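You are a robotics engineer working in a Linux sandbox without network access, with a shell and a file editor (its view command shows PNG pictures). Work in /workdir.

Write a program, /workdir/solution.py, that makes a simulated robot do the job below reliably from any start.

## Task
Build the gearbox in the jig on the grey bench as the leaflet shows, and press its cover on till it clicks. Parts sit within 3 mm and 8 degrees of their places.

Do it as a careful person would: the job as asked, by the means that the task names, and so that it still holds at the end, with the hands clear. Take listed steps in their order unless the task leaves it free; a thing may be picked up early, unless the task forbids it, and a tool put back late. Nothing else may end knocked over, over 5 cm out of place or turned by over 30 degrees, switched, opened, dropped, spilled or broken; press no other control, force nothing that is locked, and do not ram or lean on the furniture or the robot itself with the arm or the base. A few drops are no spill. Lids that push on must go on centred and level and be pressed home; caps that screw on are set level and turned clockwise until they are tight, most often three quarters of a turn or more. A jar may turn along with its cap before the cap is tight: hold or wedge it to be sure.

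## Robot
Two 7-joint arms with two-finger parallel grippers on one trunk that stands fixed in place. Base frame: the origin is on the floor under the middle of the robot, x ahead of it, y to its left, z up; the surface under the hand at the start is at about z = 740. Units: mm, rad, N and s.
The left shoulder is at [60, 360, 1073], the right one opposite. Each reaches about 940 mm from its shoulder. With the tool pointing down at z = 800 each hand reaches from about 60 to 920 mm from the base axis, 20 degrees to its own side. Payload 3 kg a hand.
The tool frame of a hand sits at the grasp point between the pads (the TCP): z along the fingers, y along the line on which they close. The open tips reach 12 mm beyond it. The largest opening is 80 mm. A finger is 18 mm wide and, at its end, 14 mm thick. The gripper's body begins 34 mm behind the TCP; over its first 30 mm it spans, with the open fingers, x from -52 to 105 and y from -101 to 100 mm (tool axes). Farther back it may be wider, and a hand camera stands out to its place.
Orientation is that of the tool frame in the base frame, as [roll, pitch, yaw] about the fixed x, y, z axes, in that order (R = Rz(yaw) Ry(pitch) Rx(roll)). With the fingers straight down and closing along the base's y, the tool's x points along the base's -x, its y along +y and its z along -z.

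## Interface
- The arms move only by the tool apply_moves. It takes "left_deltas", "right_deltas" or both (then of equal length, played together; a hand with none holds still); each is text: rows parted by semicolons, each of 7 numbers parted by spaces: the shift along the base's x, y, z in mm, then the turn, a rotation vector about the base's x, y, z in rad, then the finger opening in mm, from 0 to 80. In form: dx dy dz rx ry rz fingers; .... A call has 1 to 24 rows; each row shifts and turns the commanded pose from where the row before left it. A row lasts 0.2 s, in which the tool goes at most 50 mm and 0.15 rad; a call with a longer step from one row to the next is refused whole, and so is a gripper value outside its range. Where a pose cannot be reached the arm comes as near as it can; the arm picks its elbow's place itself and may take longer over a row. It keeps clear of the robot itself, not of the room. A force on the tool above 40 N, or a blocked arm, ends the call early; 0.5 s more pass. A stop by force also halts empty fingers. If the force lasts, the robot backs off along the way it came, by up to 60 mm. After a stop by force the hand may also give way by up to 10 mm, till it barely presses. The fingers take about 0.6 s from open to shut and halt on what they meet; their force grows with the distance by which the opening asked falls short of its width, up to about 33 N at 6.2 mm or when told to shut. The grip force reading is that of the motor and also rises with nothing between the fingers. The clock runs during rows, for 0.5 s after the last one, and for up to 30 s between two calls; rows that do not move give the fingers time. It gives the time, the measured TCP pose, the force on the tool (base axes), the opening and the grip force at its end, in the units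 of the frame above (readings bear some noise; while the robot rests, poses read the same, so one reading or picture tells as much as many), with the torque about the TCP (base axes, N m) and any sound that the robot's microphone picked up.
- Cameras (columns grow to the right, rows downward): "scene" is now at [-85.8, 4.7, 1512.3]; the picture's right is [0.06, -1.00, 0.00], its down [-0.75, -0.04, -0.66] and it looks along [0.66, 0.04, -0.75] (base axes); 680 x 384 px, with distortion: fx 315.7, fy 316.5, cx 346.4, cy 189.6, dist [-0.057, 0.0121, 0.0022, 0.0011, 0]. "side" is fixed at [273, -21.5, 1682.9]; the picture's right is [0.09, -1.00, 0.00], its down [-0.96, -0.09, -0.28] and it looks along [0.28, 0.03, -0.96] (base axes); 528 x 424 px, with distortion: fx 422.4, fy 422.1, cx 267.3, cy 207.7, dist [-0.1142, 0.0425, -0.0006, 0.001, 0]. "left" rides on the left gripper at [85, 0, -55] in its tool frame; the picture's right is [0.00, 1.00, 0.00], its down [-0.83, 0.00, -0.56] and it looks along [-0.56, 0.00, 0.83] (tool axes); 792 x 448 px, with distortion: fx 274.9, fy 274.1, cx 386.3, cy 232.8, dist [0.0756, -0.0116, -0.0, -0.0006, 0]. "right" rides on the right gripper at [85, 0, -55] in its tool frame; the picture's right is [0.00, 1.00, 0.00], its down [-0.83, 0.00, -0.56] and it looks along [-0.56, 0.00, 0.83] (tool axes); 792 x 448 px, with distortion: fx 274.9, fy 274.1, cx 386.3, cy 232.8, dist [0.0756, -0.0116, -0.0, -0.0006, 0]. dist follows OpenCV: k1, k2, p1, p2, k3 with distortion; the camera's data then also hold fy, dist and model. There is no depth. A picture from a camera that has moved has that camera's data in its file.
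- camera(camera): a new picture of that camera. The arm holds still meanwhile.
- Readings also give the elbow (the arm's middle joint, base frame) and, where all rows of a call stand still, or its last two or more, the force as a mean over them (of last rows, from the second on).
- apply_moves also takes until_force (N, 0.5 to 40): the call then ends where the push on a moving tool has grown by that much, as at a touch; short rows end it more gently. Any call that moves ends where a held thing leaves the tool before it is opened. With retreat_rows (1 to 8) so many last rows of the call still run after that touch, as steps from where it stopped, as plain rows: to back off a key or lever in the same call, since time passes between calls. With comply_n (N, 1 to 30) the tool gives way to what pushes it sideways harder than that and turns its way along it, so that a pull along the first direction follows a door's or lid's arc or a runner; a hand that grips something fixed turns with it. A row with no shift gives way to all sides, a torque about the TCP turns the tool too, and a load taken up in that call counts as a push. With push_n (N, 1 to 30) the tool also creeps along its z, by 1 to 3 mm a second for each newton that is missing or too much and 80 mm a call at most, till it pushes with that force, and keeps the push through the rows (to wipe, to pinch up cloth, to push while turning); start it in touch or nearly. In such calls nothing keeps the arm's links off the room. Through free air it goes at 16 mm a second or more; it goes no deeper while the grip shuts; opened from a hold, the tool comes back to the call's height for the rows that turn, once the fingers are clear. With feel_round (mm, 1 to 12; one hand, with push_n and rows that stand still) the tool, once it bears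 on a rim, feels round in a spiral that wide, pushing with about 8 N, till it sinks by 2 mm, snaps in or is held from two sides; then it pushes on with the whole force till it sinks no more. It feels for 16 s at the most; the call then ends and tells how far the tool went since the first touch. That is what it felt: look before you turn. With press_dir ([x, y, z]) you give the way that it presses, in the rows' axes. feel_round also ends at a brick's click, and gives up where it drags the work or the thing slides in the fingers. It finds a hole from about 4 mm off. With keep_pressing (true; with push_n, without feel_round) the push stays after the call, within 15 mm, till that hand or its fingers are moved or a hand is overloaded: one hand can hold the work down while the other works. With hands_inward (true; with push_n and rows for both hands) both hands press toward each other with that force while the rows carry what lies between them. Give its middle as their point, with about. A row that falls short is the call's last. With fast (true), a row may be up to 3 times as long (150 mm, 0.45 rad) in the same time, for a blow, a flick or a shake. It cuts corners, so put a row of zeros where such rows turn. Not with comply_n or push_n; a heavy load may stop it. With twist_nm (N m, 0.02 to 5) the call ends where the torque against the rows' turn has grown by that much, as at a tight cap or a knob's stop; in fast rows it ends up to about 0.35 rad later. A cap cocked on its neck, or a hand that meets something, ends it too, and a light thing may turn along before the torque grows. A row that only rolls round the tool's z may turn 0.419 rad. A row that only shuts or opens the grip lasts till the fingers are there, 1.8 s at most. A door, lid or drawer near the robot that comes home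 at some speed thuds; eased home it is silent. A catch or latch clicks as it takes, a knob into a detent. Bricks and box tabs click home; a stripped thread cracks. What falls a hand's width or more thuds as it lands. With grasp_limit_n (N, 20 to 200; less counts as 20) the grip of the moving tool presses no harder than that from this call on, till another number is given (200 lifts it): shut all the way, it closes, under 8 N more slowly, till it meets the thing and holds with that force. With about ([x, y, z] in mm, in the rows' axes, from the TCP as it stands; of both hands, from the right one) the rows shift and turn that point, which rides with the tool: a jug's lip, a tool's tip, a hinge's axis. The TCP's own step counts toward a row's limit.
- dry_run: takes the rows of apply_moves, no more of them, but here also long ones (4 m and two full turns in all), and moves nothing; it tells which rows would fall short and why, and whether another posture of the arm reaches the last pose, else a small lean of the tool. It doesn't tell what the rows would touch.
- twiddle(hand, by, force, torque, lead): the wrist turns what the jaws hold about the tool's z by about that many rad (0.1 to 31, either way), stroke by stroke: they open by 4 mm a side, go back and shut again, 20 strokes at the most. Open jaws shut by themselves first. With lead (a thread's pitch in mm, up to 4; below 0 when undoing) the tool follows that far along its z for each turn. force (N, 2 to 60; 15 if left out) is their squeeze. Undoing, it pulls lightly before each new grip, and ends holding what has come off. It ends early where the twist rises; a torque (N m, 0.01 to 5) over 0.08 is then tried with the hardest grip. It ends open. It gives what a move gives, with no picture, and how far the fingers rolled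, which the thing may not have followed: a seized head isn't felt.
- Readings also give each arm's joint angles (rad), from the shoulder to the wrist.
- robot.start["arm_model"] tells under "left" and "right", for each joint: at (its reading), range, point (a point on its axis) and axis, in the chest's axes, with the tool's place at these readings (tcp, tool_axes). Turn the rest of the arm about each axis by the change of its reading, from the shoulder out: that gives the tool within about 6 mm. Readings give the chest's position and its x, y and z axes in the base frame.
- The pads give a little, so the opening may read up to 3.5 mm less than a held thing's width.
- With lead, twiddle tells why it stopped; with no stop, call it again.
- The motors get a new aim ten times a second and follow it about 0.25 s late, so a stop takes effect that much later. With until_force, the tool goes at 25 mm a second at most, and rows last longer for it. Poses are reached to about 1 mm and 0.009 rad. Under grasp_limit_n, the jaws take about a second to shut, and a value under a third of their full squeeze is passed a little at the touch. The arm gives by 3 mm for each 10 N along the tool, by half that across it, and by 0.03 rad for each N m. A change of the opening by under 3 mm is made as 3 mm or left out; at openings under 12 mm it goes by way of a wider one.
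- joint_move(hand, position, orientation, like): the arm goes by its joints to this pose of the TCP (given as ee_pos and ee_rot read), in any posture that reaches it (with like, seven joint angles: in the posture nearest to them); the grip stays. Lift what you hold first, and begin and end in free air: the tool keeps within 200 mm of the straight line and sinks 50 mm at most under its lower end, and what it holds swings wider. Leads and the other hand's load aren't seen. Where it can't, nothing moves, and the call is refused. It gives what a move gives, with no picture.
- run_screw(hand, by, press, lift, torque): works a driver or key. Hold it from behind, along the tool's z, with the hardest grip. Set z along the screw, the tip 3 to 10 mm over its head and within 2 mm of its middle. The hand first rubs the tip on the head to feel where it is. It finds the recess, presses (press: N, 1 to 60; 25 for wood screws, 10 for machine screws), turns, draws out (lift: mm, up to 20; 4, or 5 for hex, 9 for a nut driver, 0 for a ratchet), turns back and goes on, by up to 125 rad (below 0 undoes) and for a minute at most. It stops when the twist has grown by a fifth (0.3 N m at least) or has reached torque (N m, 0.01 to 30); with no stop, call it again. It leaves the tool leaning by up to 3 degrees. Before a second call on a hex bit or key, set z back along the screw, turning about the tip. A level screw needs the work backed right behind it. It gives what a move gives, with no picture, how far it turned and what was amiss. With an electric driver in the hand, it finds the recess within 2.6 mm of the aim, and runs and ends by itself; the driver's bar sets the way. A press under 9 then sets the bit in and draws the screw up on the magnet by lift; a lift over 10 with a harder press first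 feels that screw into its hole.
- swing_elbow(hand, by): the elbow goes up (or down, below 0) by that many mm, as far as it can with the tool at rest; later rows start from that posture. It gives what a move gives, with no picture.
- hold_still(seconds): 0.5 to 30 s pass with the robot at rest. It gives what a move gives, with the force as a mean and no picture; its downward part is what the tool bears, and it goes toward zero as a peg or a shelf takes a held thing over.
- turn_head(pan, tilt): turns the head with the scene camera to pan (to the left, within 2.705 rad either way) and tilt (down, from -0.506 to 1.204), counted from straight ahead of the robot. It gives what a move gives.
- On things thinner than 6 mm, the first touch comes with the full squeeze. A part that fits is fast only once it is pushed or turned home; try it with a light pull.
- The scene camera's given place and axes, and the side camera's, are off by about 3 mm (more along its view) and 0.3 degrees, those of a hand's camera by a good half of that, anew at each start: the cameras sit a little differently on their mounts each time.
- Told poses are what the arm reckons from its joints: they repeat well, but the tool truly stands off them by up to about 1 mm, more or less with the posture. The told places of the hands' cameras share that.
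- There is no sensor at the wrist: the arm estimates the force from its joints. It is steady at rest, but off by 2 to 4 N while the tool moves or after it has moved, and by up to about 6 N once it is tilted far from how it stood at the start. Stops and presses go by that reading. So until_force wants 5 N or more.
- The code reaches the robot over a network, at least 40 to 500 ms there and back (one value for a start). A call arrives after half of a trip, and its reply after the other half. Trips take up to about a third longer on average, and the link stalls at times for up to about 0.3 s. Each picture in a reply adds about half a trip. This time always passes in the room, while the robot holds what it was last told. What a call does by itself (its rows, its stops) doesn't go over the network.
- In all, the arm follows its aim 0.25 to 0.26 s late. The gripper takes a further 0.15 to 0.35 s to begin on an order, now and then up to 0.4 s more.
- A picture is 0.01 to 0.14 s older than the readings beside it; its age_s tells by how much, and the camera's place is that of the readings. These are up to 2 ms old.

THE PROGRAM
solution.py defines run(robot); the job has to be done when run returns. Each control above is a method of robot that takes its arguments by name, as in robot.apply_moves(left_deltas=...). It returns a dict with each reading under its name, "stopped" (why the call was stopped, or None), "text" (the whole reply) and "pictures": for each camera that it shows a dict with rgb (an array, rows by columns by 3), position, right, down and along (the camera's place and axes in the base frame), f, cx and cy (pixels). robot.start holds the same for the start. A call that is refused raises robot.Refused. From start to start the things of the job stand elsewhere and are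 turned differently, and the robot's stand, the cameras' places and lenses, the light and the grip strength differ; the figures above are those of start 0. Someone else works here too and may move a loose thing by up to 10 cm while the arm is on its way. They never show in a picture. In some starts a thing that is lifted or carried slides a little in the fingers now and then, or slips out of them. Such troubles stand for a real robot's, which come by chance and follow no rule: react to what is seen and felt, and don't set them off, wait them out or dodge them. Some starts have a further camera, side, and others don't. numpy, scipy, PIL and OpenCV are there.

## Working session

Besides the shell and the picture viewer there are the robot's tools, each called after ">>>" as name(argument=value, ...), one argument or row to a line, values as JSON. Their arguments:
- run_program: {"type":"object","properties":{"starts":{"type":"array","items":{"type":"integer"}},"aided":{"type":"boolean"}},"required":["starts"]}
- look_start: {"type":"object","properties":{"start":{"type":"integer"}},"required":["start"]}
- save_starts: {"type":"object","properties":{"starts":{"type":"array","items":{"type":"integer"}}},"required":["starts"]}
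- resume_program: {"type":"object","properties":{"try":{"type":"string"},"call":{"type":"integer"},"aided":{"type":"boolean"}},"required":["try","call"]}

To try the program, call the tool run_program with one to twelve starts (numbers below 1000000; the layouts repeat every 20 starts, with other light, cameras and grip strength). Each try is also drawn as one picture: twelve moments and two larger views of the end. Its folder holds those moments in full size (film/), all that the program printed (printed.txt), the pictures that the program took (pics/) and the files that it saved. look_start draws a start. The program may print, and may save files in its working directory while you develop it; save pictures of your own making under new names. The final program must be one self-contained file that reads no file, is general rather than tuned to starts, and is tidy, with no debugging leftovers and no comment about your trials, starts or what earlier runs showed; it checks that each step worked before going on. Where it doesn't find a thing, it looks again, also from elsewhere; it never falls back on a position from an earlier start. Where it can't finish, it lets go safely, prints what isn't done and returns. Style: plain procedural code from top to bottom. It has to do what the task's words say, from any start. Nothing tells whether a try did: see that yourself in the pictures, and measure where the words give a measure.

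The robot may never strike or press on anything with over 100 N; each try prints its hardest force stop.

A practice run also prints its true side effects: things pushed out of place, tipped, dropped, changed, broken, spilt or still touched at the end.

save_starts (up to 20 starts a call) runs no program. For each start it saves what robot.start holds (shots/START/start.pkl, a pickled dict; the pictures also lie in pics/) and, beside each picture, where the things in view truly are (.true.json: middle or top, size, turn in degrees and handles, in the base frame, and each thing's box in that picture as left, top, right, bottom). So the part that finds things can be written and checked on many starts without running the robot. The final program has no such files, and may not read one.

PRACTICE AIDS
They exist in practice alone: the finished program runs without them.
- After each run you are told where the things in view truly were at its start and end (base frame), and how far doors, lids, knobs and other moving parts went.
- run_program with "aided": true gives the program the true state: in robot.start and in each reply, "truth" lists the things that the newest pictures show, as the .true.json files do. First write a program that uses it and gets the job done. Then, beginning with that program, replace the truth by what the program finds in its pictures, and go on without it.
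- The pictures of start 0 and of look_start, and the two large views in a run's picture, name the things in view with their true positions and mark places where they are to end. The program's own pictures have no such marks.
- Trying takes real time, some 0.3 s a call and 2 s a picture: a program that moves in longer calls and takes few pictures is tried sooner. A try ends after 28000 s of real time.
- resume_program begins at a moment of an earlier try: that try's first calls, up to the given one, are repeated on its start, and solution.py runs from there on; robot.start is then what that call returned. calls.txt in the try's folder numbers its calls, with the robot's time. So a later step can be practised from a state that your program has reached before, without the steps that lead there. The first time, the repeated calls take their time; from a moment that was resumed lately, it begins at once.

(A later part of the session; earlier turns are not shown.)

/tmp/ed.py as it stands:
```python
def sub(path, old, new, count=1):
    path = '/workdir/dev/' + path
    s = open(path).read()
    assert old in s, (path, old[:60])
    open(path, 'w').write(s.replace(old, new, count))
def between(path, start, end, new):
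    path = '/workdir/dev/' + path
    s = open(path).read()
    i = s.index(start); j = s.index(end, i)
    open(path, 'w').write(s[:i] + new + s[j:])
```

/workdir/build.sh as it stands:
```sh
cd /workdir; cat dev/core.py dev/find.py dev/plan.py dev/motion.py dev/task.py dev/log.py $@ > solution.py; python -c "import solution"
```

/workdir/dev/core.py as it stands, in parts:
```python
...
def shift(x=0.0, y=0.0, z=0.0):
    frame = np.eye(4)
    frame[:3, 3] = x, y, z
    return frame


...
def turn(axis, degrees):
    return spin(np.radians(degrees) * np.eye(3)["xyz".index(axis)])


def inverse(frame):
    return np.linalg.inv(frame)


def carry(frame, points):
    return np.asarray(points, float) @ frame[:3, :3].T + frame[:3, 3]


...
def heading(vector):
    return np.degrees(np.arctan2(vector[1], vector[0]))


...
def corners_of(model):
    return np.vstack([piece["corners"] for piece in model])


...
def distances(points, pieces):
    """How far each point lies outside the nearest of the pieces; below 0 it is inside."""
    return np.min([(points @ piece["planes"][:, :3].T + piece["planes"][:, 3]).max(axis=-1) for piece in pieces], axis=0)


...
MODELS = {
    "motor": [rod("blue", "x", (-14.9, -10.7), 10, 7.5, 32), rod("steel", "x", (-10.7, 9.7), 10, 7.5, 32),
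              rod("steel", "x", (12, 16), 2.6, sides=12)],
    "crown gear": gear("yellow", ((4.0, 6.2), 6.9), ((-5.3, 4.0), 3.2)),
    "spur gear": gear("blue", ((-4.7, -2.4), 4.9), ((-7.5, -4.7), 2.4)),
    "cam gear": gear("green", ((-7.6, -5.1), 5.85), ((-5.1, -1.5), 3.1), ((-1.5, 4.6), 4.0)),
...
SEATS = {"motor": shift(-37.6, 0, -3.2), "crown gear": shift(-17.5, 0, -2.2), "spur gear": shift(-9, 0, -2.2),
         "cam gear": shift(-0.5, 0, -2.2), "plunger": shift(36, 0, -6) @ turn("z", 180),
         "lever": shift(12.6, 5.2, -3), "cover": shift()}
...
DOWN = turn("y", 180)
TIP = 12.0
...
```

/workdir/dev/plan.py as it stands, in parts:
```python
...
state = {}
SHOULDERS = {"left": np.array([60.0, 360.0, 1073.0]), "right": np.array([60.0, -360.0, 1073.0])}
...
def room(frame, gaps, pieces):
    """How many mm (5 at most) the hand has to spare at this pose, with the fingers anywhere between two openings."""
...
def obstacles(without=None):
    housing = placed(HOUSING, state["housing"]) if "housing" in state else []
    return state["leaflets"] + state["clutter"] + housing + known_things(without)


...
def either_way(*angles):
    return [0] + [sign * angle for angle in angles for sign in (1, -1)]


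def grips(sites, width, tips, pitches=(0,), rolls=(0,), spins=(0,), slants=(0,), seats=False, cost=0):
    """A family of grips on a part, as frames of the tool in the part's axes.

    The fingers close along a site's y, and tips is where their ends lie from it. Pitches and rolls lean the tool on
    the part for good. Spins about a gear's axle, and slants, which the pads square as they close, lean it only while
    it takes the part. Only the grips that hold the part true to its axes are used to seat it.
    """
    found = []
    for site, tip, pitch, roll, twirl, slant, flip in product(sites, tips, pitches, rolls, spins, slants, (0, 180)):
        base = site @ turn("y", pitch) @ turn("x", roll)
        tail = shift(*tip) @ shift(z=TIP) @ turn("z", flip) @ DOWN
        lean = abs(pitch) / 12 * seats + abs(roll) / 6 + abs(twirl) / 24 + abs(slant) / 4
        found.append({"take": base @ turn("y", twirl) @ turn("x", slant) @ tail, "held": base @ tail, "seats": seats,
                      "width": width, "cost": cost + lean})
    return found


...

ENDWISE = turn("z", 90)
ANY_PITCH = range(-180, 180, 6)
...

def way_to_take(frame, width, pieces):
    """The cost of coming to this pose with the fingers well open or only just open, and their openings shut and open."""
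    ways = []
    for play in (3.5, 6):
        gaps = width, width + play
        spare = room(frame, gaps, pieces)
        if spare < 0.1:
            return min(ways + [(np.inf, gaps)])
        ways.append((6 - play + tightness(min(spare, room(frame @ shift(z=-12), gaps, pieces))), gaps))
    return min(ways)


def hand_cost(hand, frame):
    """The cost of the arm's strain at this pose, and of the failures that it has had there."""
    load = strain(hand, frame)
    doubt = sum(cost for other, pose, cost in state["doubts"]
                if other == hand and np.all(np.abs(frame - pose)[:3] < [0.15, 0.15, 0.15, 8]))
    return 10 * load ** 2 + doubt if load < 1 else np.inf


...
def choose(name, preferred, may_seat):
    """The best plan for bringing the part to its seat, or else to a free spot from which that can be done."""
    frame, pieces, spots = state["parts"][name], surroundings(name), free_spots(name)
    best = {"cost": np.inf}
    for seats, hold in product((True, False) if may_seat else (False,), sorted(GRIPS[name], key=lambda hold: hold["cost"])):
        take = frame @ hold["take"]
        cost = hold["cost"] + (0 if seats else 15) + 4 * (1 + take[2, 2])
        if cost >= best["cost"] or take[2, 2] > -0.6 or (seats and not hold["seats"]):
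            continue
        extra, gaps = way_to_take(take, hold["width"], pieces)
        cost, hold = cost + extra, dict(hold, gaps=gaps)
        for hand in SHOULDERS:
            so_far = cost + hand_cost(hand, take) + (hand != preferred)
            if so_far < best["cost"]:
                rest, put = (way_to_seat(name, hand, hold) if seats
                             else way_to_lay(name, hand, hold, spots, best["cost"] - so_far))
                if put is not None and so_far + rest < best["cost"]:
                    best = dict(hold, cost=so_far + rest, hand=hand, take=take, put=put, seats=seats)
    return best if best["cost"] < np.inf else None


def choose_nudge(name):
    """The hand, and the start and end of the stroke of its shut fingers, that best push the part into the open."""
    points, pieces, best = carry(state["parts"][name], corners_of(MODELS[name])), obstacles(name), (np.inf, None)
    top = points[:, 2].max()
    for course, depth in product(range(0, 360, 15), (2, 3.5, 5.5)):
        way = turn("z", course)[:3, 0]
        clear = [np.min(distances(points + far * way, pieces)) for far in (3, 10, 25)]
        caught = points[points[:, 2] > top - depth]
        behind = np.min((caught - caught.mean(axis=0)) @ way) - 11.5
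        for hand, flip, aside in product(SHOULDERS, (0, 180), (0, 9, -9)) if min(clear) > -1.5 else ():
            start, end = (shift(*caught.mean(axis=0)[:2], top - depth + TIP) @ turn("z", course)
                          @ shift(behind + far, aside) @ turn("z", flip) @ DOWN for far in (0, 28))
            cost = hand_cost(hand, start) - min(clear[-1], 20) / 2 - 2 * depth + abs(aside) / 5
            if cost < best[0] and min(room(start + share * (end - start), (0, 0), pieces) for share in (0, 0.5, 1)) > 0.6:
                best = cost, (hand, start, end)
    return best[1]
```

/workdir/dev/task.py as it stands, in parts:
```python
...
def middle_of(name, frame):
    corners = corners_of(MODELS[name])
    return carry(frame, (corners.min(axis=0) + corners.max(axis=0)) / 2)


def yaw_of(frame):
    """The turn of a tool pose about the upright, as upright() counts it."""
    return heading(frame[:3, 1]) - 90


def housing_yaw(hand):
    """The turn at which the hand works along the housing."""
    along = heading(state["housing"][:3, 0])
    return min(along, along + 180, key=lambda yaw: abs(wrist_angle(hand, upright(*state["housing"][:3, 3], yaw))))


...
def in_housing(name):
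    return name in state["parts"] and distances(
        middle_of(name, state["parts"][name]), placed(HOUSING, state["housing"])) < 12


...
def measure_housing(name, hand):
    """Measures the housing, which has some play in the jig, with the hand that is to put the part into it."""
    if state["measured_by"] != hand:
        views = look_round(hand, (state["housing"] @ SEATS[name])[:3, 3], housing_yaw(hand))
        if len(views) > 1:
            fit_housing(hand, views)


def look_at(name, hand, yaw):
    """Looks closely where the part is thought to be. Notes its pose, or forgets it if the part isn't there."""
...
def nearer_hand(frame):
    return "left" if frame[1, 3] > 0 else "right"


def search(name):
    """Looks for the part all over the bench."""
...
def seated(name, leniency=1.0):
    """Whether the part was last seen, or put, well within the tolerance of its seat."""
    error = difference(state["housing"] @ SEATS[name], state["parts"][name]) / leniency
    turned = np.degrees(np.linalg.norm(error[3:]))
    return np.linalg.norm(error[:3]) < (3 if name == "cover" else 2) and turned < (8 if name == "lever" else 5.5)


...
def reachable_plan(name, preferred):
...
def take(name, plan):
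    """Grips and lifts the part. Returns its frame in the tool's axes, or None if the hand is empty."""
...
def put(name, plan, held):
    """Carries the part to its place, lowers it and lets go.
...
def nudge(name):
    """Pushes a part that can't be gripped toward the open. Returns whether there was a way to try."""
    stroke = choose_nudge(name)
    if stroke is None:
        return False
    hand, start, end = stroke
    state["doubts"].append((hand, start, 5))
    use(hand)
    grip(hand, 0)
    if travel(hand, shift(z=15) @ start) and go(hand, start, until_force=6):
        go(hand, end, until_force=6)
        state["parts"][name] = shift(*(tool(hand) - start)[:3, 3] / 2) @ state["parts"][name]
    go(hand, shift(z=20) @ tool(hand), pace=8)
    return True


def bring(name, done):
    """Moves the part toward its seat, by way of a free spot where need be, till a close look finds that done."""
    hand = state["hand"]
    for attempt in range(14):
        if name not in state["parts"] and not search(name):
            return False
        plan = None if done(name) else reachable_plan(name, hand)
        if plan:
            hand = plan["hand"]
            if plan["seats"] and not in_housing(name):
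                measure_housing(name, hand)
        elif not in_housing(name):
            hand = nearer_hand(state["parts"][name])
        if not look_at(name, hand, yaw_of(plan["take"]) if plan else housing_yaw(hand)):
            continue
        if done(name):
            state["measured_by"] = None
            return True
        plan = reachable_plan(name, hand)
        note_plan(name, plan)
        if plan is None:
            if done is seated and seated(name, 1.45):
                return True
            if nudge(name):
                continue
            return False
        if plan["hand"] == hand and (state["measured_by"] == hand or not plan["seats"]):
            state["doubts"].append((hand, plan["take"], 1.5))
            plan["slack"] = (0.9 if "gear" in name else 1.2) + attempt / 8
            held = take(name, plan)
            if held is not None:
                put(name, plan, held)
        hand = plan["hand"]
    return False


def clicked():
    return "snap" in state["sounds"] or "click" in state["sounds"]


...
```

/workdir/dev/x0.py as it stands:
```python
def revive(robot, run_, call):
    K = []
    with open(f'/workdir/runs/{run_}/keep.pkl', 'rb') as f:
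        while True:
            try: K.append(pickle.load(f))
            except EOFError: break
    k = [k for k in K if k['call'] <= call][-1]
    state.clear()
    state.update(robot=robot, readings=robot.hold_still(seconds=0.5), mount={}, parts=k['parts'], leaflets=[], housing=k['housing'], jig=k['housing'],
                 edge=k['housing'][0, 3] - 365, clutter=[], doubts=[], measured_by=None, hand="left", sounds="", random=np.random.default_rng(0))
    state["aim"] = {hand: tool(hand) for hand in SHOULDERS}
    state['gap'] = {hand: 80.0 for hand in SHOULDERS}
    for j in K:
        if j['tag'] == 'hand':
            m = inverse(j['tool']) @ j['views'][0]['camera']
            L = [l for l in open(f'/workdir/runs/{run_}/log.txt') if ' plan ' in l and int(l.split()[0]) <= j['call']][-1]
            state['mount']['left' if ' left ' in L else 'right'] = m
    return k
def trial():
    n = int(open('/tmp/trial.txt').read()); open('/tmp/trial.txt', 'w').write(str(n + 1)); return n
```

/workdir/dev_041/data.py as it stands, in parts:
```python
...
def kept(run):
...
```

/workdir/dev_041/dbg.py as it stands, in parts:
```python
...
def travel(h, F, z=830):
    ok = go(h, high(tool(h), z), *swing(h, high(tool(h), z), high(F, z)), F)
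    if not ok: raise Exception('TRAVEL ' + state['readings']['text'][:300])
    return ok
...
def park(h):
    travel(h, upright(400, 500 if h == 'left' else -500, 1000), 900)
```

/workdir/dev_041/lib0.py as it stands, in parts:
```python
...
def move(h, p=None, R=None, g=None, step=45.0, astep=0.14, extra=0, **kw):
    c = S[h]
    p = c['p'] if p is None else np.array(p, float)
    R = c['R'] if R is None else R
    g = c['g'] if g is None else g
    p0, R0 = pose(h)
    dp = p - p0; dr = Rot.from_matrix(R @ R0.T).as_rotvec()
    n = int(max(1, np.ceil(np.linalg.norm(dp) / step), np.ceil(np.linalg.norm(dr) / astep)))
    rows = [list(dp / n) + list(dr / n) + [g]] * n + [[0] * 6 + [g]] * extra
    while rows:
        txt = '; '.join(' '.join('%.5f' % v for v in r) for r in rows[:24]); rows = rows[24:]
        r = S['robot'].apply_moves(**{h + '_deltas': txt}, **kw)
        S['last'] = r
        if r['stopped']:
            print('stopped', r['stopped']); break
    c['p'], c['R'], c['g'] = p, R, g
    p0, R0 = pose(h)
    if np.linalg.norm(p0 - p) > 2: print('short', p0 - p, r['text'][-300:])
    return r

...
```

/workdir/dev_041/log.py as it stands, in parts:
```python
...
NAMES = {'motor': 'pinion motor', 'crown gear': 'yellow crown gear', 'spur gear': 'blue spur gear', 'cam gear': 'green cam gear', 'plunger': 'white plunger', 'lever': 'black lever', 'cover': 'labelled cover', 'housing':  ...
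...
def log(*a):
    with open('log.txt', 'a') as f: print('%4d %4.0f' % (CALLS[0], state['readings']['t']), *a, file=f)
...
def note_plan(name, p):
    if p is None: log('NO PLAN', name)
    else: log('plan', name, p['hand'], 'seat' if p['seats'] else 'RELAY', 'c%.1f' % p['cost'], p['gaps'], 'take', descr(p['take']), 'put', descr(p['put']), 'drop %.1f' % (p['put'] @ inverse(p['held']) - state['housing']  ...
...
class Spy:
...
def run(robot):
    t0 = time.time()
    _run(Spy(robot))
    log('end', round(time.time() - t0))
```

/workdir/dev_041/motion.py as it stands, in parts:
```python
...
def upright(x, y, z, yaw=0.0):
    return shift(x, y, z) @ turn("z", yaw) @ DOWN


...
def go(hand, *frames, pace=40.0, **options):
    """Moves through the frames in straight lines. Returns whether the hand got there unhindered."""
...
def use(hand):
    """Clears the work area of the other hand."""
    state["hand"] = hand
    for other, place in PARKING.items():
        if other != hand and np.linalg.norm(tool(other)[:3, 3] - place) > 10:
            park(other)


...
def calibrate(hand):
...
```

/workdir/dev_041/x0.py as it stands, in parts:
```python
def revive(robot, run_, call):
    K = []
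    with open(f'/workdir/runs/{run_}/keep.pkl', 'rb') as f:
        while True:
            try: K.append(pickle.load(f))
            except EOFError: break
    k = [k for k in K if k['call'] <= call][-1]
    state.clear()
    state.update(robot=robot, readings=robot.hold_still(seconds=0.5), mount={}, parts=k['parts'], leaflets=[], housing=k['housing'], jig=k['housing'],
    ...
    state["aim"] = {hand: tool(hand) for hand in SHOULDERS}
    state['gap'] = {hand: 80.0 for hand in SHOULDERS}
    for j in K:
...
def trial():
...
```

View /tmp/a.png

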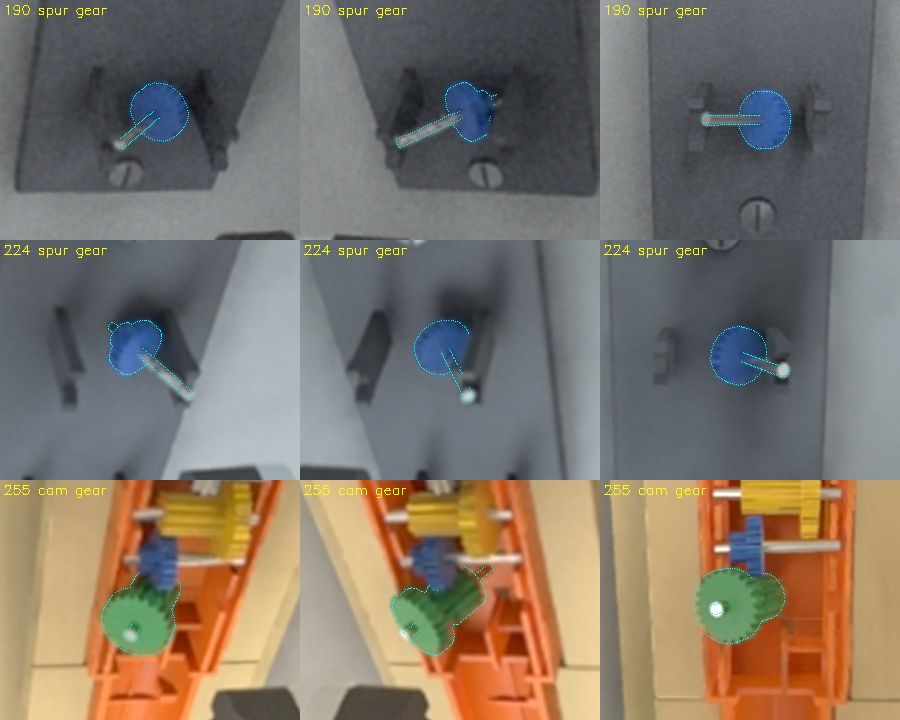

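```bash
cd /tmp; cat > /tmp/e.py <<'E'
from ed import *
between('plan.py','def grips(','ENDWISE = turn','''def grips(sites, width, tips, pitches=(0,), rolls=(0,), spins=(0,), slants=(0,), skews=(0,), slides=(0,), seats=False, cost=0):
    """A family of grips on a part, as frames of the tool in the part's axes.

    The fingers close along a site's y, and tips is where their ends lie from it. Pitches and rolls lean the tool on
    the part for good. Spins about a gear's axle count only while it takes the part, and so do slants, skews and
    slides, which the pads undo as they close. Only the grips that hold the part true to its axes are used to seat it.
    """
    found = []
    for site, tip, pitch, roll, twirl, slant, skew, slide, flip in product(
            sites, tips, pitches, rolls, spins, slants, skews, slides, (0, 180)):
        base = site @ turn("y", pitch) @ turn("x", roll)
        misfit = turn("y", twirl) @ turn("x", slant) @ turn("z", skew) @ shift(y=slide)
        tail = shift(*tip) @ shift(z=TIP) @ turn("z", flip) @ DOWN
        lean = abs(pitch) / 12 * seats + abs(roll) / 6 + abs(twirl) / 24 + (abs(slant) + abs(skew)) / 4 + abs(slide)
        found.append({"take": base @ misfit @ tail, "held": base @ tail, "seats": seats, "width": width,
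                      "span": width + 2 * abs(slide), "cost": cost + lean})
    return found


def gear_grips(middle, thickness, offset, heights, wheel, diameter):
    """Pinches on a gear's faces at these heights over its axle, grips across its wheel, and pinches on its axle."""
    pinches = [grips([shift(y=middle)], thickness, [(offset, 0, height)], spins=either_way(12, 24),
                     slants=either_way(7, 14, 20), seats=True, cost=cost) for height, cost in zip(heights, (0, 4))]
    across = [shift(y=wheel) @ ENDWISE]
    ends = [turn("x", side) @ shift(z=10) @ turn("z", twirl) for side in (90, -90) for twirl in range(0, 180, 30)]
    return (sum(pinches, []) + grips(across, diameter, [(0, 0, -2)], ANY_PITCH, cost=2)
            + grips(across, diameter, [(x, 0, -0.7) for x in either_way(6)], ANY_PITCH, cost=8)
            + grips(ends, 1.5, [(x, 0, -2) for x in either_way(6.5)], cost=14)
            + grips(across, diameter, [(0, 0, -2)], ANY_PITCH[::2], skews=either_way(8, 16, 24),
                    slides=either_way(1.5, 3, 4.5), cost=16))


''')
sub('plan.py','''def way_to_take(frame, width, pieces):''','''def way_to_take(frame, hold, pieces):''')
sub('plan.py','gaps = width, width + play','gaps = hold["width"], hold["span"] + play')
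sub('plan.py','way_to_take(take, hold["width"], pieces)','way_to_take(take, hold, pieces)')
s=open('/workdir/dev/plan.py').read()
s=s[:s.index('def choose_nudge')]+'''def choose_nudge(name):
    """The hand, and the start and end of the stroke of its shut fingers, that best move the part into the open.

    The fingers push from behind, or drag the part by its top where there is no room behind it.
    """
    points, pieces, best = carry(state["parts"][name], corners_of(MODELS[name])), obstacles(name), (np.inf, None)
    top = points[:, 2].max()
    for course, depth in product(range(0, 360, 15), (1.3, 2, 3.5, 5.5)):
        way = turn("z", course)[:3, 0]
        clear = [np.min(distances(points + far * way, pieces)) for far in (3, 10, 25)]
        caught = points[points[:, 2] > top - depth]
        leads = (0, 6, 8.5) if depth < 2 else (np.min((caught - caught.mean(axis=0)) @ way) - 11.5,)
        for hand, flip, aside, lead in product(SHOULDERS, (0, 180), (0, 9, -9), leads):
            start, end = (shift(*caught.mean(axis=0)[:2], top - depth + TIP) @ turn("z", course)
                          @ shift(lead + far, aside) @ turn("z", flip) @ DOWN for far in (0, 28))
            cost = (hand_cost(hand, start) - min(clear[-1], 20) / 2 - 2 * depth + (abs(aside) + max(lead, 0)) / 5
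                    + 30 * (min(clear) < -1.5))
            if cost < best[0] and min(room(start + share * (end - start), (0, 0), pieces) for share in (0, 0.5, 1)) > 0.6:
                best = cost, (hand, start, end)
    return best[1]
'''
open('/workdir/dev/plan.py','w').write(s)
sub('task.py','''    if travel(hand, shift(z=15) @ start) and go(hand, start, until_force=6):
        go(hand, end, until_force=6)
''','''    if travel(hand, shift(z=15) @ start) and go(hand, start, until_force=10, pace=3):
        go(hand, end, until_force=8, pace=3)
''')
sub('task.py','''    """Pushes a part that can't be gripped toward the open.''','''    """Moves a part that can't be gripped toward the open.''')
between('task.py','def bring(','def clicked','''def bring(name, done):
    """Moves the part toward its seat, by way of a free spot where need be, till a close look finds that done."""
    hand, misses = state["hand"], 0
    for attempt in range(24):
        if name not in state["parts"] and not search(name):
            return False
        plan = None if done(name) else reachable_plan(name, hand)
        if plan:
            hand = plan["hand"]
            if plan["seats"] and not in_housing(name):
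                measure_housing(name, hand)
        elif not in_housing(name):
            hand = nearer_hand(state["parts"][name])
        if not look_at(name, hand, yaw_of(plan["take"]) if plan else housing_yaw(hand)):
            continue
        if done(name):
            state["measured_by"] = None
            return True
        plan = reachable_plan(name, hand)
        note_plan(name, plan)
        if plan is None and done is seated and seated(name, 1.45):
            return True
        if (plan is None or misses > 2) and nudge(name):
            misses = 0
            continue
        if plan is None:
            return False
        if plan["hand"] == hand and (state["measured_by"] == hand or not plan["seats"]):
            state["doubts"].append((hand, plan["take"], 1.5))
            plan["slack"] = (0.9 if "gear" in name else 1.2) + attempt / 8
            held = take(name, plan)
            misses = misses + 1 if held is None else 0
            if held is not None:
                put(name, plan, held)
        hand = plan["hand"]
    return False


''')
E
python /tmp/e.py; cd /workdir; cat > /tmp/q.py <<'E'
import sys; sys.path.insert(0,'/workdir/dev')
from data import *
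import time
exec(open('/workdir/dev/find.py').read())
exec(open('/workdir/dev/plan.py').read())
np.set_printoptions(precision=1,suppress=True,linewidth=200)
def descr(F): return '%s yaw %d tilt %d/%d'%(F[:3,3],heading(F[:3,1])-90,np.degrees(np.arcsin(F[2,0])),np.degrees(np.arcsin(F[2,1])))
for a in sys.argv[1:]:
    run,c=a.split(':'); k=[k for k in kept(run) if k['call']==int(c)][-1]; n=k['name']; H=k['housing']
    state.update(housing=H,edge=H[0,3]-368,doubts=[],clutter=[],leaflets=[],parts=dict(k['parts'])); state['parts'][n]=k['frame']
    t0=time.time(); p=choose(n,None,True); t1=time.time()
    print(a,n,'%.1fs'%(t1-t0),p and ('%.1f'%p['cost'],p['gaps'],descr(p['take']),'room %.1f'%room(p['take'],p['gaps'],obstacles(n))))
    s=choose_nudge(n); print('   nudge %.1fs'%(time.time()-t1),s and (descr(s[1]),(s[2]-s[1])[:2,3]), 'part',k['frame'][:3,3])
E
OMP_NUM_THREADS=1 python /tmp/q.py 042_start67:190 042_start70:224 042_start61:255 040_start45:494 042_start65:549 042_start65:516; time (sh build.sh)
```

```text
042_start67:190 spur gear 0.3s ('34.2', (9.8, 15.8), '[578.8  97.7 762.1] yaw -12 tilt -5/0', 'room 0.8')
   nudge 3.9s None part [576.4  98.2 752.9]
042_start70:224 spur gear 0.2s ('27.7', (9.8, 15.8), '[667.7 297.6 759.2] yaw -2 tilt -25/0', 'room 0.9')
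   nudge 0.8s ('[684.4 296.8 774.4] yaw 0 tilt 0/0', array([28.,  0.])) part [679.6 297.  754.6]
042_start61:255 cam gear 1.0s ('44.9', (11.7, 17.7), '[655.  -19.1 774.9] yaw -183 tilt 11/0', 'room 0.3')
   nudge 0.6s ('[671.6 -32.2 774.3] yaw -195 tilt 0/0', array([-27. ,   7.2])) part [660.4 -19.4 758.4]
040_start45:494 lever 1.5s ('24.2', (28.6, 34.6), '[572.4  42.2 761.2] yaw -19 tilt 26/4', 'room 3.5')
   nudge 1.7s ('[579.5  47.9 762.8] yaw -15 tilt 0/0', array([-27. ,   7.2])) part [578.5  47.2 747.3]
042_start65:549 lever 1.5s ('82.2', (28.6, 34.6), '[567.3  27.5 752.6] yaw -15 tilt 1/0', 'room 0.3')
   nudge 1.8s ('[571.2  33.  757. ] yaw -15 tilt 0/0', array([-27. ,   7.2])) part [576.8  31.  742.8]
042_start65:516 lever 0.6s None
   nudge 2.6s ('[574.6  53.5 758.2] yaw -180 tilt 0/0', array([-28.,   0.])) part [580.4  53.1 743.9]
real	0m1.280s
user	0m0.916s
sys	0m0.072s
```

```bash
cd /workdir; cat >> dev/x0.py <<'E'
def both_mounts():
    for hand, side in (("left", 1), ("right", -1)):
        if hand not in state['mount']:
            use(hand); travel(hand, upright(400, side * 420, 850)); calibrate(hand); park(hand)
E
cat > dev/x.py <<'E'
def run(robot):
    k = revive(Spy(robot), *[('042_start67', 190), ('042_start70', 224), ('042_start61', 255), ('042_start65', 516), ('040_start45', 494)][trial()])
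    state['parts'][k['name']] = k['frame']
    both_mounts()
    print(bring(k['name'], seated))
E
echo 0 > /tmp/trial.txt; sh build.sh dev/x0.py dev/x.py
```

```text
(no output)
```

>>> resume_program(
  try="042_start67",
  call=190,
  aided=true,
)

```text
start 67: the program ran to its end; ended at 450 s after 92 calls; force stops 0; side effects: none; picture: runs/050_start67/film.png
truly, at the start (base frame, mm): pinion motor middle [540.0, 194.0, 748.0], turned 160.0 degrees; yellow crown gear middle [727.0, 16.0, 745.0], turned 161.0 degrees; blue spur gear middle [575.0, 97.0, 760.0], turned -90.0 degrees; green cam gear middle [575.0, 13.0, 760.0], turned -90.0 degrees; white plunger middle [575.0, -260.0, 757.0], turned 90.0 degrees; black lever middle [682.0, -77.0, 747.0], turned -20.0 degrees; labelled cover middle [628.0, -328.0, 744.0], turned -96.0 degrees; open housing middle [615.0, -120.0, 754.0], turned -90.0 degrees; orange fish middle [730.0, -460.0, 759.0], turned -140.0 degrees; pond disc middle [600.0, -505.0, 754.0], turned -90.0 degrees; orange fish middle [730.0, -504.0, 759.0], turned -90.0 degrees; gearbox leaflet middle [892.0, -193.0, 873.0], turned -95.0 degrees; orange fish middle [730.0, -548.0, 759.0], turned -40.0 degrees; purple fish middle [730.0, -592.0, 759.0], turned -115.0 degrees; small parts carton middle [945.0, 430.0, 805.0], turned -94.0 degrees; purple fish middle [730.0, -636.0, 759.0], turned -65.0 degrees
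truly, at the end (base frame, mm): pinion motor middle [616.0, -83.0, 757.0], turned -90.0 degrees; yellow crown gear middle [616.0, -103.0, 758.0], turned -90.0 degrees; blue spur gear middle [616.0, -112.0, 758.0], turned -90.0 degrees; green cam gear middle [575.0, 13.0, 760.0], turned -90.0 degrees; white plunger middle [575.0, -260.0, 757.0], turned 90.0 degrees; black lever middle [682.0, -77.0, 747.0], turned -20.0 degrees; labelled cover middle [628.0, -328.0, 744.0], turned -96.0 degrees; open housing middle [616.0, -120.0, 754.0], turned -90.0 degrees; gearbox leaflet middle [892.0, -193.0, 873.0], turned -95.0 degrees; orange fish middle [730.0, -460.0, 759.0], turned -140.0 degrees
True
```

>>> resume_program(
  try="042_start70",
  call=224,
  aided=true,
)

```text
start 70: the program ran to its end; ended at 419 s after 101 calls; force stops 0; side effects: none; picture: runs/051_start70/film.png
truly, at the start (base frame, mm): pinion motor middle [597.0, 108.0, 748.0], turned -96.0 degrees; yellow crown gear middle [783.0, 163.0, 745.0], turned 127.0 degrees; blue spur gear middle [675.0, 297.0, 760.0], turned -90.0 degrees; green cam gear middle [675.0, 213.0, 760.0], turned -90.0 degrees; white plunger middle [675.0, -60.0, 757.0], turned 90.0 degrees; black lever middle [699.0, -123.0, 747.0], turned 87.0 degrees; labelled cover middle [737.0, -106.0, 744.0], turned -83.0 degrees; pond disc middle [700.0, -305.0, 754.0], turned -90.0 degrees; orange fish middle [830.0, -260.0, 759.0], turned -140.0 degrees; orange fish middle [830.0, -304.0, 759.0], turned -90.0 degrees; orange fish middle [830.0, -348.0, 759.0], turned -40.0 degrees; purple fish middle [830.0, -392.0, 759.0], turned -115.0 degrees; open housing middle [715.0, 80.0, 754.0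], turned -90.0 degrees; purple fish middle [830.0, -436.0, 759.0], turned -65.0 degrees; game tub middle [715.0, -519.0, 755.0], turned -90.0 degrees; purple fish middle [830.0, -480.0, 759.0], turned -15.0 degrees
truly, at the end (base frame, mm): pinion motor middle [715.0, 117.0, 757.0], turned -90.0 degrees; yellow crown gear middle [715.0, 98.0, 758.0], turned -90.0 degrees; blue spur gear middle [715.0, 90.0, 758.0], turned -90.0 degrees; white plunger middle [675.0, -60.0, 757.0], turned 90.0 degrees; black lever middle [699.0, -123.0, 747.0], turned 87.0 degrees; labelled cover middle [737.0, -106.0, 744.0], turned -83.0 degrees; open housing middle [715.0, 81.0, 754.0], turned -90.0 degrees; gearbox leaflet middle [929.0, 132.0, 873.0], turned -86.0 degrees; orange fish middle [830.0, -260.0, 759.0], turned -140.0 degrees; pond disc middle [700.0, -305.0, 754.0], turned -90.0 degrees; orange fish middle [830.0, -304.0, 759.0], turned -90.0 degrees; orange fish middle [830.0, -348.0, 759.0], turned -40.0 degrees; game motor middle [666.0, -680.0, 748.0], turned -4.0 degrees; purple fish middle [830.0, -392.0, 759.0], turned -115.0 degrees; game tub middle [715.0, -519.0, 755.0], turned -90.0 degrees
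True
```

>>> resume_program(
  try="042_start61",
  call=255,
  aided=true,
)

```text
start 61: the program ran to its end; ended at 445 s after 72 calls; force stops 0; side effects: none; picture: runs/052_start61/film.png
truly, at the start (base frame, mm): pinion motor middle [695.0, 93.0, 748.0], turned -93.0 degrees; yellow crown gear middle [758.0, 156.0, 745.0], turned -52.0 degrees; blue spur gear middle [625.0, 197.0, 760.0], turned -90.0 degrees; green cam gear middle [625.0, 113.0, 760.0], turned -90.0 degrees; white plunger middle [625.0, -160.0, 757.0], turned 90.0 degrees; black lever middle [648.0, -272.0, 747.0], turned 60.0 degrees; labelled cover middle [725.0, -185.0, 754.0], turned -90.0 degrees; open housing middle [665.0, -20.0, 754.0], turned -90.0 degrees; pond disc middle [650.0, -405.0, 754.0], turned -90.0 degrees; orange fish middle [780.0, -360.0, 759.0], turned -140.0 degrees; orange fish middle [780.0, -404.0, 759.0], turned -90.0 degrees
truly, at the end (base frame, mm): pinion motor middle [666.0, 18.0, 757.0], turned -90.0 degrees; yellow crown gear middle [665.0, -2.0, 758.0], turned -91.0 degrees; blue spur gear middle [665.0, -11.0, 758.0], turned -89.0 degrees; green cam gear middle [664.0, -20.0, 758.0], turned -90.0 degrees; white plunger middle [625.0, -160.0, 757.0], turned 90.0 degrees; black lever middle [648.0, -272.0, 747.0], turned 60.0 degrees; labelled cover middle [725.0, -185.0, 754.0], turned -90.0 degrees; open housing middle [665.0, -20.0, 754.0], turned -90.0 degrees; gearbox leaflet middle [903.0, -99.0, 873.0], turned -79.0 degrees; orange fish middle [780.0, -360.0, 759.0], turned -140.0 degrees
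True
```

>>> resume_program(
  try="042_start65",
  call=516,
  aided=true,
)

```text
start 65: the program ran to its end; ended at 1373 s after 226 calls; force stops 0; side effects: none; picture: runs/053_start65/film.png
truly, at the start (base frame, mm): pinion motor middle [494.0, 156.0, 748.0], turned 74.0 degrees; yellow crown gear middle [521.0, -63.0, 745.0], turned -56.0 degrees; blue spur gear middle [575.0, 197.0, 760.0], turned -90.0 degrees; green cam gear middle [575.0, 113.0, 760.0], turned -90.0 degrees; white plunger middle [575.0, -160.0, 757.0], turned 90.0 degrees; black lever middle [575.0, 44.0, 746.0], turned -133.0 degrees; labelled cover middle [631.0, -186.0, 744.0], turned -94.0 degrees; open housing middle [615.0, -20.0, 754.0], turned -90.0 degrees; pond disc middle [600.0, -405.0, 754.0], turned -90.0 degrees; orange fish middle [730.0, -360.0, 759.0], turned -140.0 degrees; orange fish middle [730.0, -404.0, 759.0], turned -90.0 degrees; gearbox leaflet middle [839.0, -17.0, 873.0], turned -94.0 degrees; orange fish middle [730.0, -448.0, 759.0], turned -40.0 degrees
truly, at the end (base frame, mm): pinion motor middle [615.0, 17.0, 757.0], turned -90.0 degrees; yellow crown gear middle [616.0, -2.0, 758.0], turned -91.0 degrees; blue spur gear middle [616.0, -11.0, 758.0], turned 91.0 degrees; green cam gear middle [616.0, -19.0, 758.0], turned -88.0 degrees; white plunger middle [615.0, -55.0, 754.0], turned 90.0 degrees; black lever middle [621.0, -37.0, 757.0], turned -89.0 degrees; labelled cover middle [631.0, -186.0, 744.0], turned -94.0 degrees; open housing middle [616.0, -20.0, 754.0], turned -90.0 degrees; gearbox leaflet middle [839.0, -17.0, 873.0], turned -94.0 degrees; orange fish middle [730.0, -360.0, 759.0], turned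 -140.0 degrees; pond disc middle [600.0, -405.0, 754.0], turned -90.0 degrees; orange fish middle [730.0, -404.0, 759.0], turned -90.0 degrees; game tub middle [615.0, -620.0, 755.0], turned -90.0 degrees; game motor middle [566.0, -781.0, 748.0], turned -4.0 degrees; orange fish middle [730.0, -448.0, 759.0], turned -40.0 degrees; purple fish middle [730.0, -492.0, 759.0], turned -115.0 degrees
True
```

>>> resume_program(
  try="040_start45",
  call=494,
  aided=true,
)

```text
start 45: the program ran to its end; ended at 924 s after 120 calls; force stops 0; side effects: none; picture: runs/054_start45/film.png
truly, at the start (base frame, mm): pinion motor middle [494.0, 156.0, 748.0], turned 74.0 degrees; yellow crown gear middle [521.0, -63.0, 745.0], turned -56.0 degrees; blue spur gear middle [575.0, 197.0, 760.0], turned -90.0 degrees; green cam gear middle [575.0, 113.0, 760.0], turned -90.0 degrees; white plunger middle [575.0, -160.0, 757.0], turned 90.0 degrees; black lever middle [575.0, 44.0, 746.0], turned -133.0 degrees; labelled cover middle [631.0, -186.0, 744.0], turned -94.0 degrees; open housing middle [615.0, -20.0, 754.0], turned -90.0 degrees; pond disc middle [600.0, -405.0, 754.0], turned -90.0 degrees; orange fish middle [730.0, -360.0, 759.0], turned -140.0 degrees; orange fish middle [730.0, -404.0, 759.0], turned -90.0 degrees; orange fish middle [730.0, -448.0, 759.0], turned -40.0 degrees; gearbox leaflet middle [839.0, -17.0, 873.0], turned -94.0 degrees
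truly, at the end (base frame, mm): pinion motor middle [616.0, 18.0, 757.0], turned -90.0 degrees; yellow crown gear middle [615.0, -2.0, 758.0], turned -92.0 degrees; blue spur gear middle [616.0, -11.0, 758.0], turned -88.0 degrees; green cam gear middle [616.0, -19.0, 758.0], turned -90.0 degrees; white plunger middle [615.0, -56.0, 754.0], turned 90.0 degrees; black lever middle [621.0, -37.0, 757.0], turned -89.0 degrees; labelled cover middle [631.0, -186.0, 744.0], turned -94.0 degrees; open housing middle [615.0, -20.0, 754.0], turned -90.0 degrees; gearbox leaflet middle [839.0, -17.0, 873.0], turned -94.0 degrees; orange fish middle [730.0, -360.0, 759.0], turned -140.0 degrees; pond disc middle [600.0, -405.0, 754.0], turned -90.0 degrees; orange fish middle [730.0, -404.0, 759.0], turned -90.0 degrees; game tub middle [615.0, -620.0, 755.0], turned -90.0 degrees; game motor middle [566.0, -781.0, 748.0], turned -4.0 degrees; orange fish middle [730.0, -448.0, 759.0], turned -40.0 degrees; purple fish middle [730.0, -492.0, 759.0], turned -115.0 degrees
True
```

```bash
cd /workdir; for r in 050_start67 051_start70 052_start61 053_start65 054_start45; do echo $r; grep -v "   hand" runs/$r/log.txt | sed 's/ H \[.*//; s/; the commanded pose.*//; s/  */ /g; s/\[ /[/g; s/the force on the tool changed by as much as was asked/touch/; s/apply_moves//; s/moved \[[^]]*\]//' | cut -c1-150; done
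```

```text
050_start67
 10 332 look spur gear right ['0.96'] at [576.7 98.1 752.8]  T[-0.7 -0.1 0.2] y-108 t47
 12 332 plan spur gear right RELAY c34.3 (9.8, 15.8) take [579.2 97.5 762. ] y-13 p-4 r0 put [509.1 -120. 756. ] y0 p41 r0 drop -6.2
 52 394 look spur gear right ['0.88'] at [500.8 -118.8 744.6]  T[0.2 -0.2 0.4] y-92 t15
 54 394 plan spur gear right seat c1.0 (2.3, 8.3) take [497.2 -123.2 759.3] y89 p0 r0 put [612.3 -116. 777.9] y89 p0 r0 drop 5.0
 92 449 look spur gear right ['0.98'] SEAT [-0.2 0.4 -0.4 -1. -0.1 0.3] T[-0. -0.6 -0. ] y-90 t22
051_start70
 7 310 .. calibrate ['right'] 0.9702381
 17 322 look spur gear left ['0.95'] at [679.7 297.2 754.4]  T[0.3 -0.2 -0.4] y-90 t62
 19 322 plan spur gear left RELAY c33.8 (9.8, 15.8) take [676.4 297.1 761.1] y2 p-9 r0 put [603.2 81.8 755.9] y29 p45 r0 drop -8.6
 49 363 look spur gear left ['0.93'] at [601. 81.3 743.8]  T[0. 0.7 0.2] y-55 t22
 51 363 plan spur gear left seat c1.3 (2.3, 8.3) take [601.8 80.3 759.5] y-58 p-11 r-13 put [711.8 84.9 776.8] y-90 p0 r0 drop 4.5
 101 418 look spur gear left ['0.92'] SEAT [-0.2 0.1 0.7 -0.4 0.2 -0.6] T[-0.2 0.3 -0.7] y-90 t22
052_start61
 7 355 .. calibrate ['right'] 0.9501556
 18 371 look cam gear right ['0.76', '0.71'] SEAT [-0.1 -4.2 0.3 -59.5 2.7 -4.8] T[1.2 -1. 0.4] y-93 t60
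 20 371 plan cam gear right RELAY c42.9 (11.7, 17.7) take [654.2 -18.5 774.1] y174 p12 r0 put [535.2 -19.9 757.2] y179 p48 r0 drop -10.3
 45 413 look cam gear right ['0.90'] at [547.8 -20.6 744.5]  T[0.2 -0.4 0.5] y-85 t22
 47 413 plan cam gear right seat c0.4 (12.2, 18.2) take [548.8 -22.6 757.8] y92 p0 r10 put [662.6 -21.1 774.6] y89 p0 r0 drop 4.0
 72 445 look cam gear right ['1.00'] SEAT [-0.2 -0.7 -0. 0.3 -0.1 1.1] T[0.1 -0.8 0. ] y-90 t22
053_start65
 8 888 look lever left ['0.74'] at [580.2 53.1 744. ]  T[-0.3 -0.4 -0.4] y-103 t90
 8 888 NO PLAN lever
 13 919 .. nudge ['lever'] True
 22 930 look lever left ['0.14', '0.71', '0.39', '0.34'] at [574.8 49.5 743.7]  T[0.2 0.2 -0.3] y-104 t90
 24 930 plan lever left RELAY c97.3 (28.6, 34.6) take [567.2 41.8 753.7] y-168 p-3 r-1 put [493.3 -28.3 756.1] y-155 p0 r6 drop -11.6
 34 976 .. take ['lever'] None
 44 993 look lever left ['0.69', '0.65'] at [574.5 50.6 742.7]  T[0.1 0.2 0.6] y-100 t90
 46 993 plan lever left RELAY c86.5 (28.6, 34.6) take [567.6 42.6 753.1] y15 p1 r0 put [494.6 -28.4 755. ] y24 p2 r-3 drop -13.4
 50 1014 !!  {'until_force': 10} stopped in row 1 (left hand): touch
 51 1018 .. take ['lever'] None
 61 1036 look lever right ['0.65', '0.58'] at [573.7 50.7 742.7]  T[0.8 0.2 0.7] y-100 t90
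 61 1036 NO PLAN lever
 66 1066 !!  {'until_force': 8} stopped in row 5 (left hand): touch
 67 1069 .. nudge ['lever'] True
 77 1088 look lever right ['0.89'] at [567.5 49.6 742.3]  T[0. 0.3 1. ] y-99 t90
 77 1088 NO PLAN lever
 83 1109 .. nudge ['lever'] True
 85 1119 .. travel ['left'] False
 89 1124 look lever left ['0.17', '0.93'] at [560.2 24.9 743.7]  T[-0.2 -0.3 -0.1] y-105 t90
 91 1124 plan lever left RELAY c73.3 (13, 19) take [556.9 22.6 753.9] y-105 p0 r-1 put [497.2 -21.9 754.2] y-90 p-6 r0 drop -13.8
 118 1182 look lever left ['0.93'] at [499.8 -20.7 742.8]  T[-0. 0.8 0.6] y-90 t89
 120 1182 plan lever left RELAY c57.8 (28.6, 34.6) take [503.8 -25.7 756.1] y25 p45 r1 put [301.4 -25.1 756. ] y-3 p-42 r0 drop -3.6
 138 1210 !!  {} stopped in row 7 (left hand): the held thing left the tool
 138 1212 .. travel ['left', 'lever'] False
 150 1233 look lever left ['0.11', '0.91', '0.58'] at [511.1 -9. 743.4]  T[0.5 0.1 0.2] y-89 t90
 157 1263 look lever left ['0.92'] at [510.9 -8.9 743.2]  T[0.7 -0.1 0.4] y-89 t90
 159 1263 plan lever left RELAY c60.7 (28.6, 34.6) take [513.1 -14. 755.8] y26 p38 r0 put [302.3 -25. 756.2] y-3 p-42 r0 drop -3.1
 194 1328 look lever left ['1.02'] at [313. -19.5 749.3]  T[-0.2 0.8 0.6] y-87 t25
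 196 1328 plan lever left seat c2.4 (6.4, 12.4) take [313.3 -26.5 759.2] y-87 p25 r0 put [620.9 -35. 774.4] y-89 p0 r0 drop 5.0
 226 1373 look lever left ['0.87'] SEAT [0.1 0.2 0.3 2.1 -0.2 1.4] T[-0.5 0.5 -0. ] y-89 t0
054_start45
 10 742 look lever left ['0.78', '0.73'] at [578.7 47. 746.9]  T[-0. 0.1 0.8] y-133 t53
 12 742 plan lever left RELAY c23.2 (28.6, 34.6) take [572.6 42.1 760.8] y-20 p26 r3 put [488.2 -27.2 755.8] y6 p-24 r0 drop -8.4
 37 797 .. take ['lever'] None
 47 813 look lever left ['0.80', '0.75'] at [579.3 48.1 747.4]  T[0.3 0.1 0.3] y-130 t71
 49 813 plan lever left RELAY c29.4 (28.6, 34.6) take [574.6 42.5 758.8] y162 p-24 r-4 put [489.1 -25.2 756. ] y177 p38 r0 drop -5.0
 82 875 look lever left ['1.01'] at [501.5 -20.2 749.3]  T[0.5 0.4 0.6] y-90 t25
 84 875 plan lever left seat c1.9 (6.4, 12.4) take [501.6 -27.2 759.2] y-89 p25 r0 put [620.5 -33.8 773.8] y-89 p0 r0 drop 4.5
 120 923 look lever left ['0.88'] SEAT [-0.2 0.1 0.3 1.7 0.1 1.7] T[0.4 -0.1 0.2] y-89 t0
```

```bash
cd /tmp; cat > /tmp/e.py <<'E'
from ed import *
sub('task.py','if (plan is None or misses > 2) and nudge(name):','if (plan is None or misses * (plan["cost"] + 26) > 75) and nudge(name):')
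sub('log.py',"""    log('end', round(time.time() - t0))""","""    T = {t['name']: t for t in state['readings'].get('truth', [])}
    if all(n in T for n in NAMES.values()):
        H = shift(*T['open housing']['centre']) @ turn('z', T['open housing']['yaw']) @ shift(z=6)
        log('final', *['%s%s' % (n[:3], np.r_[carry(inverse(H), T[NAMES[n]]['centre']) - middle_of(n, SEATS[n]), (T[NAMES[n]]['yaw'] - T['open housing']['yaw'] + 90) % 180 - 90, T[NAMES[n]]['tilt'] * ('gear' not in n)].round().astype(int)) for n in MODELS])
    log('end', round(time.time() - t0))""")
E
python /tmp/e.py; cd /workdir; sh build.sh
```

```text
(no output)
```

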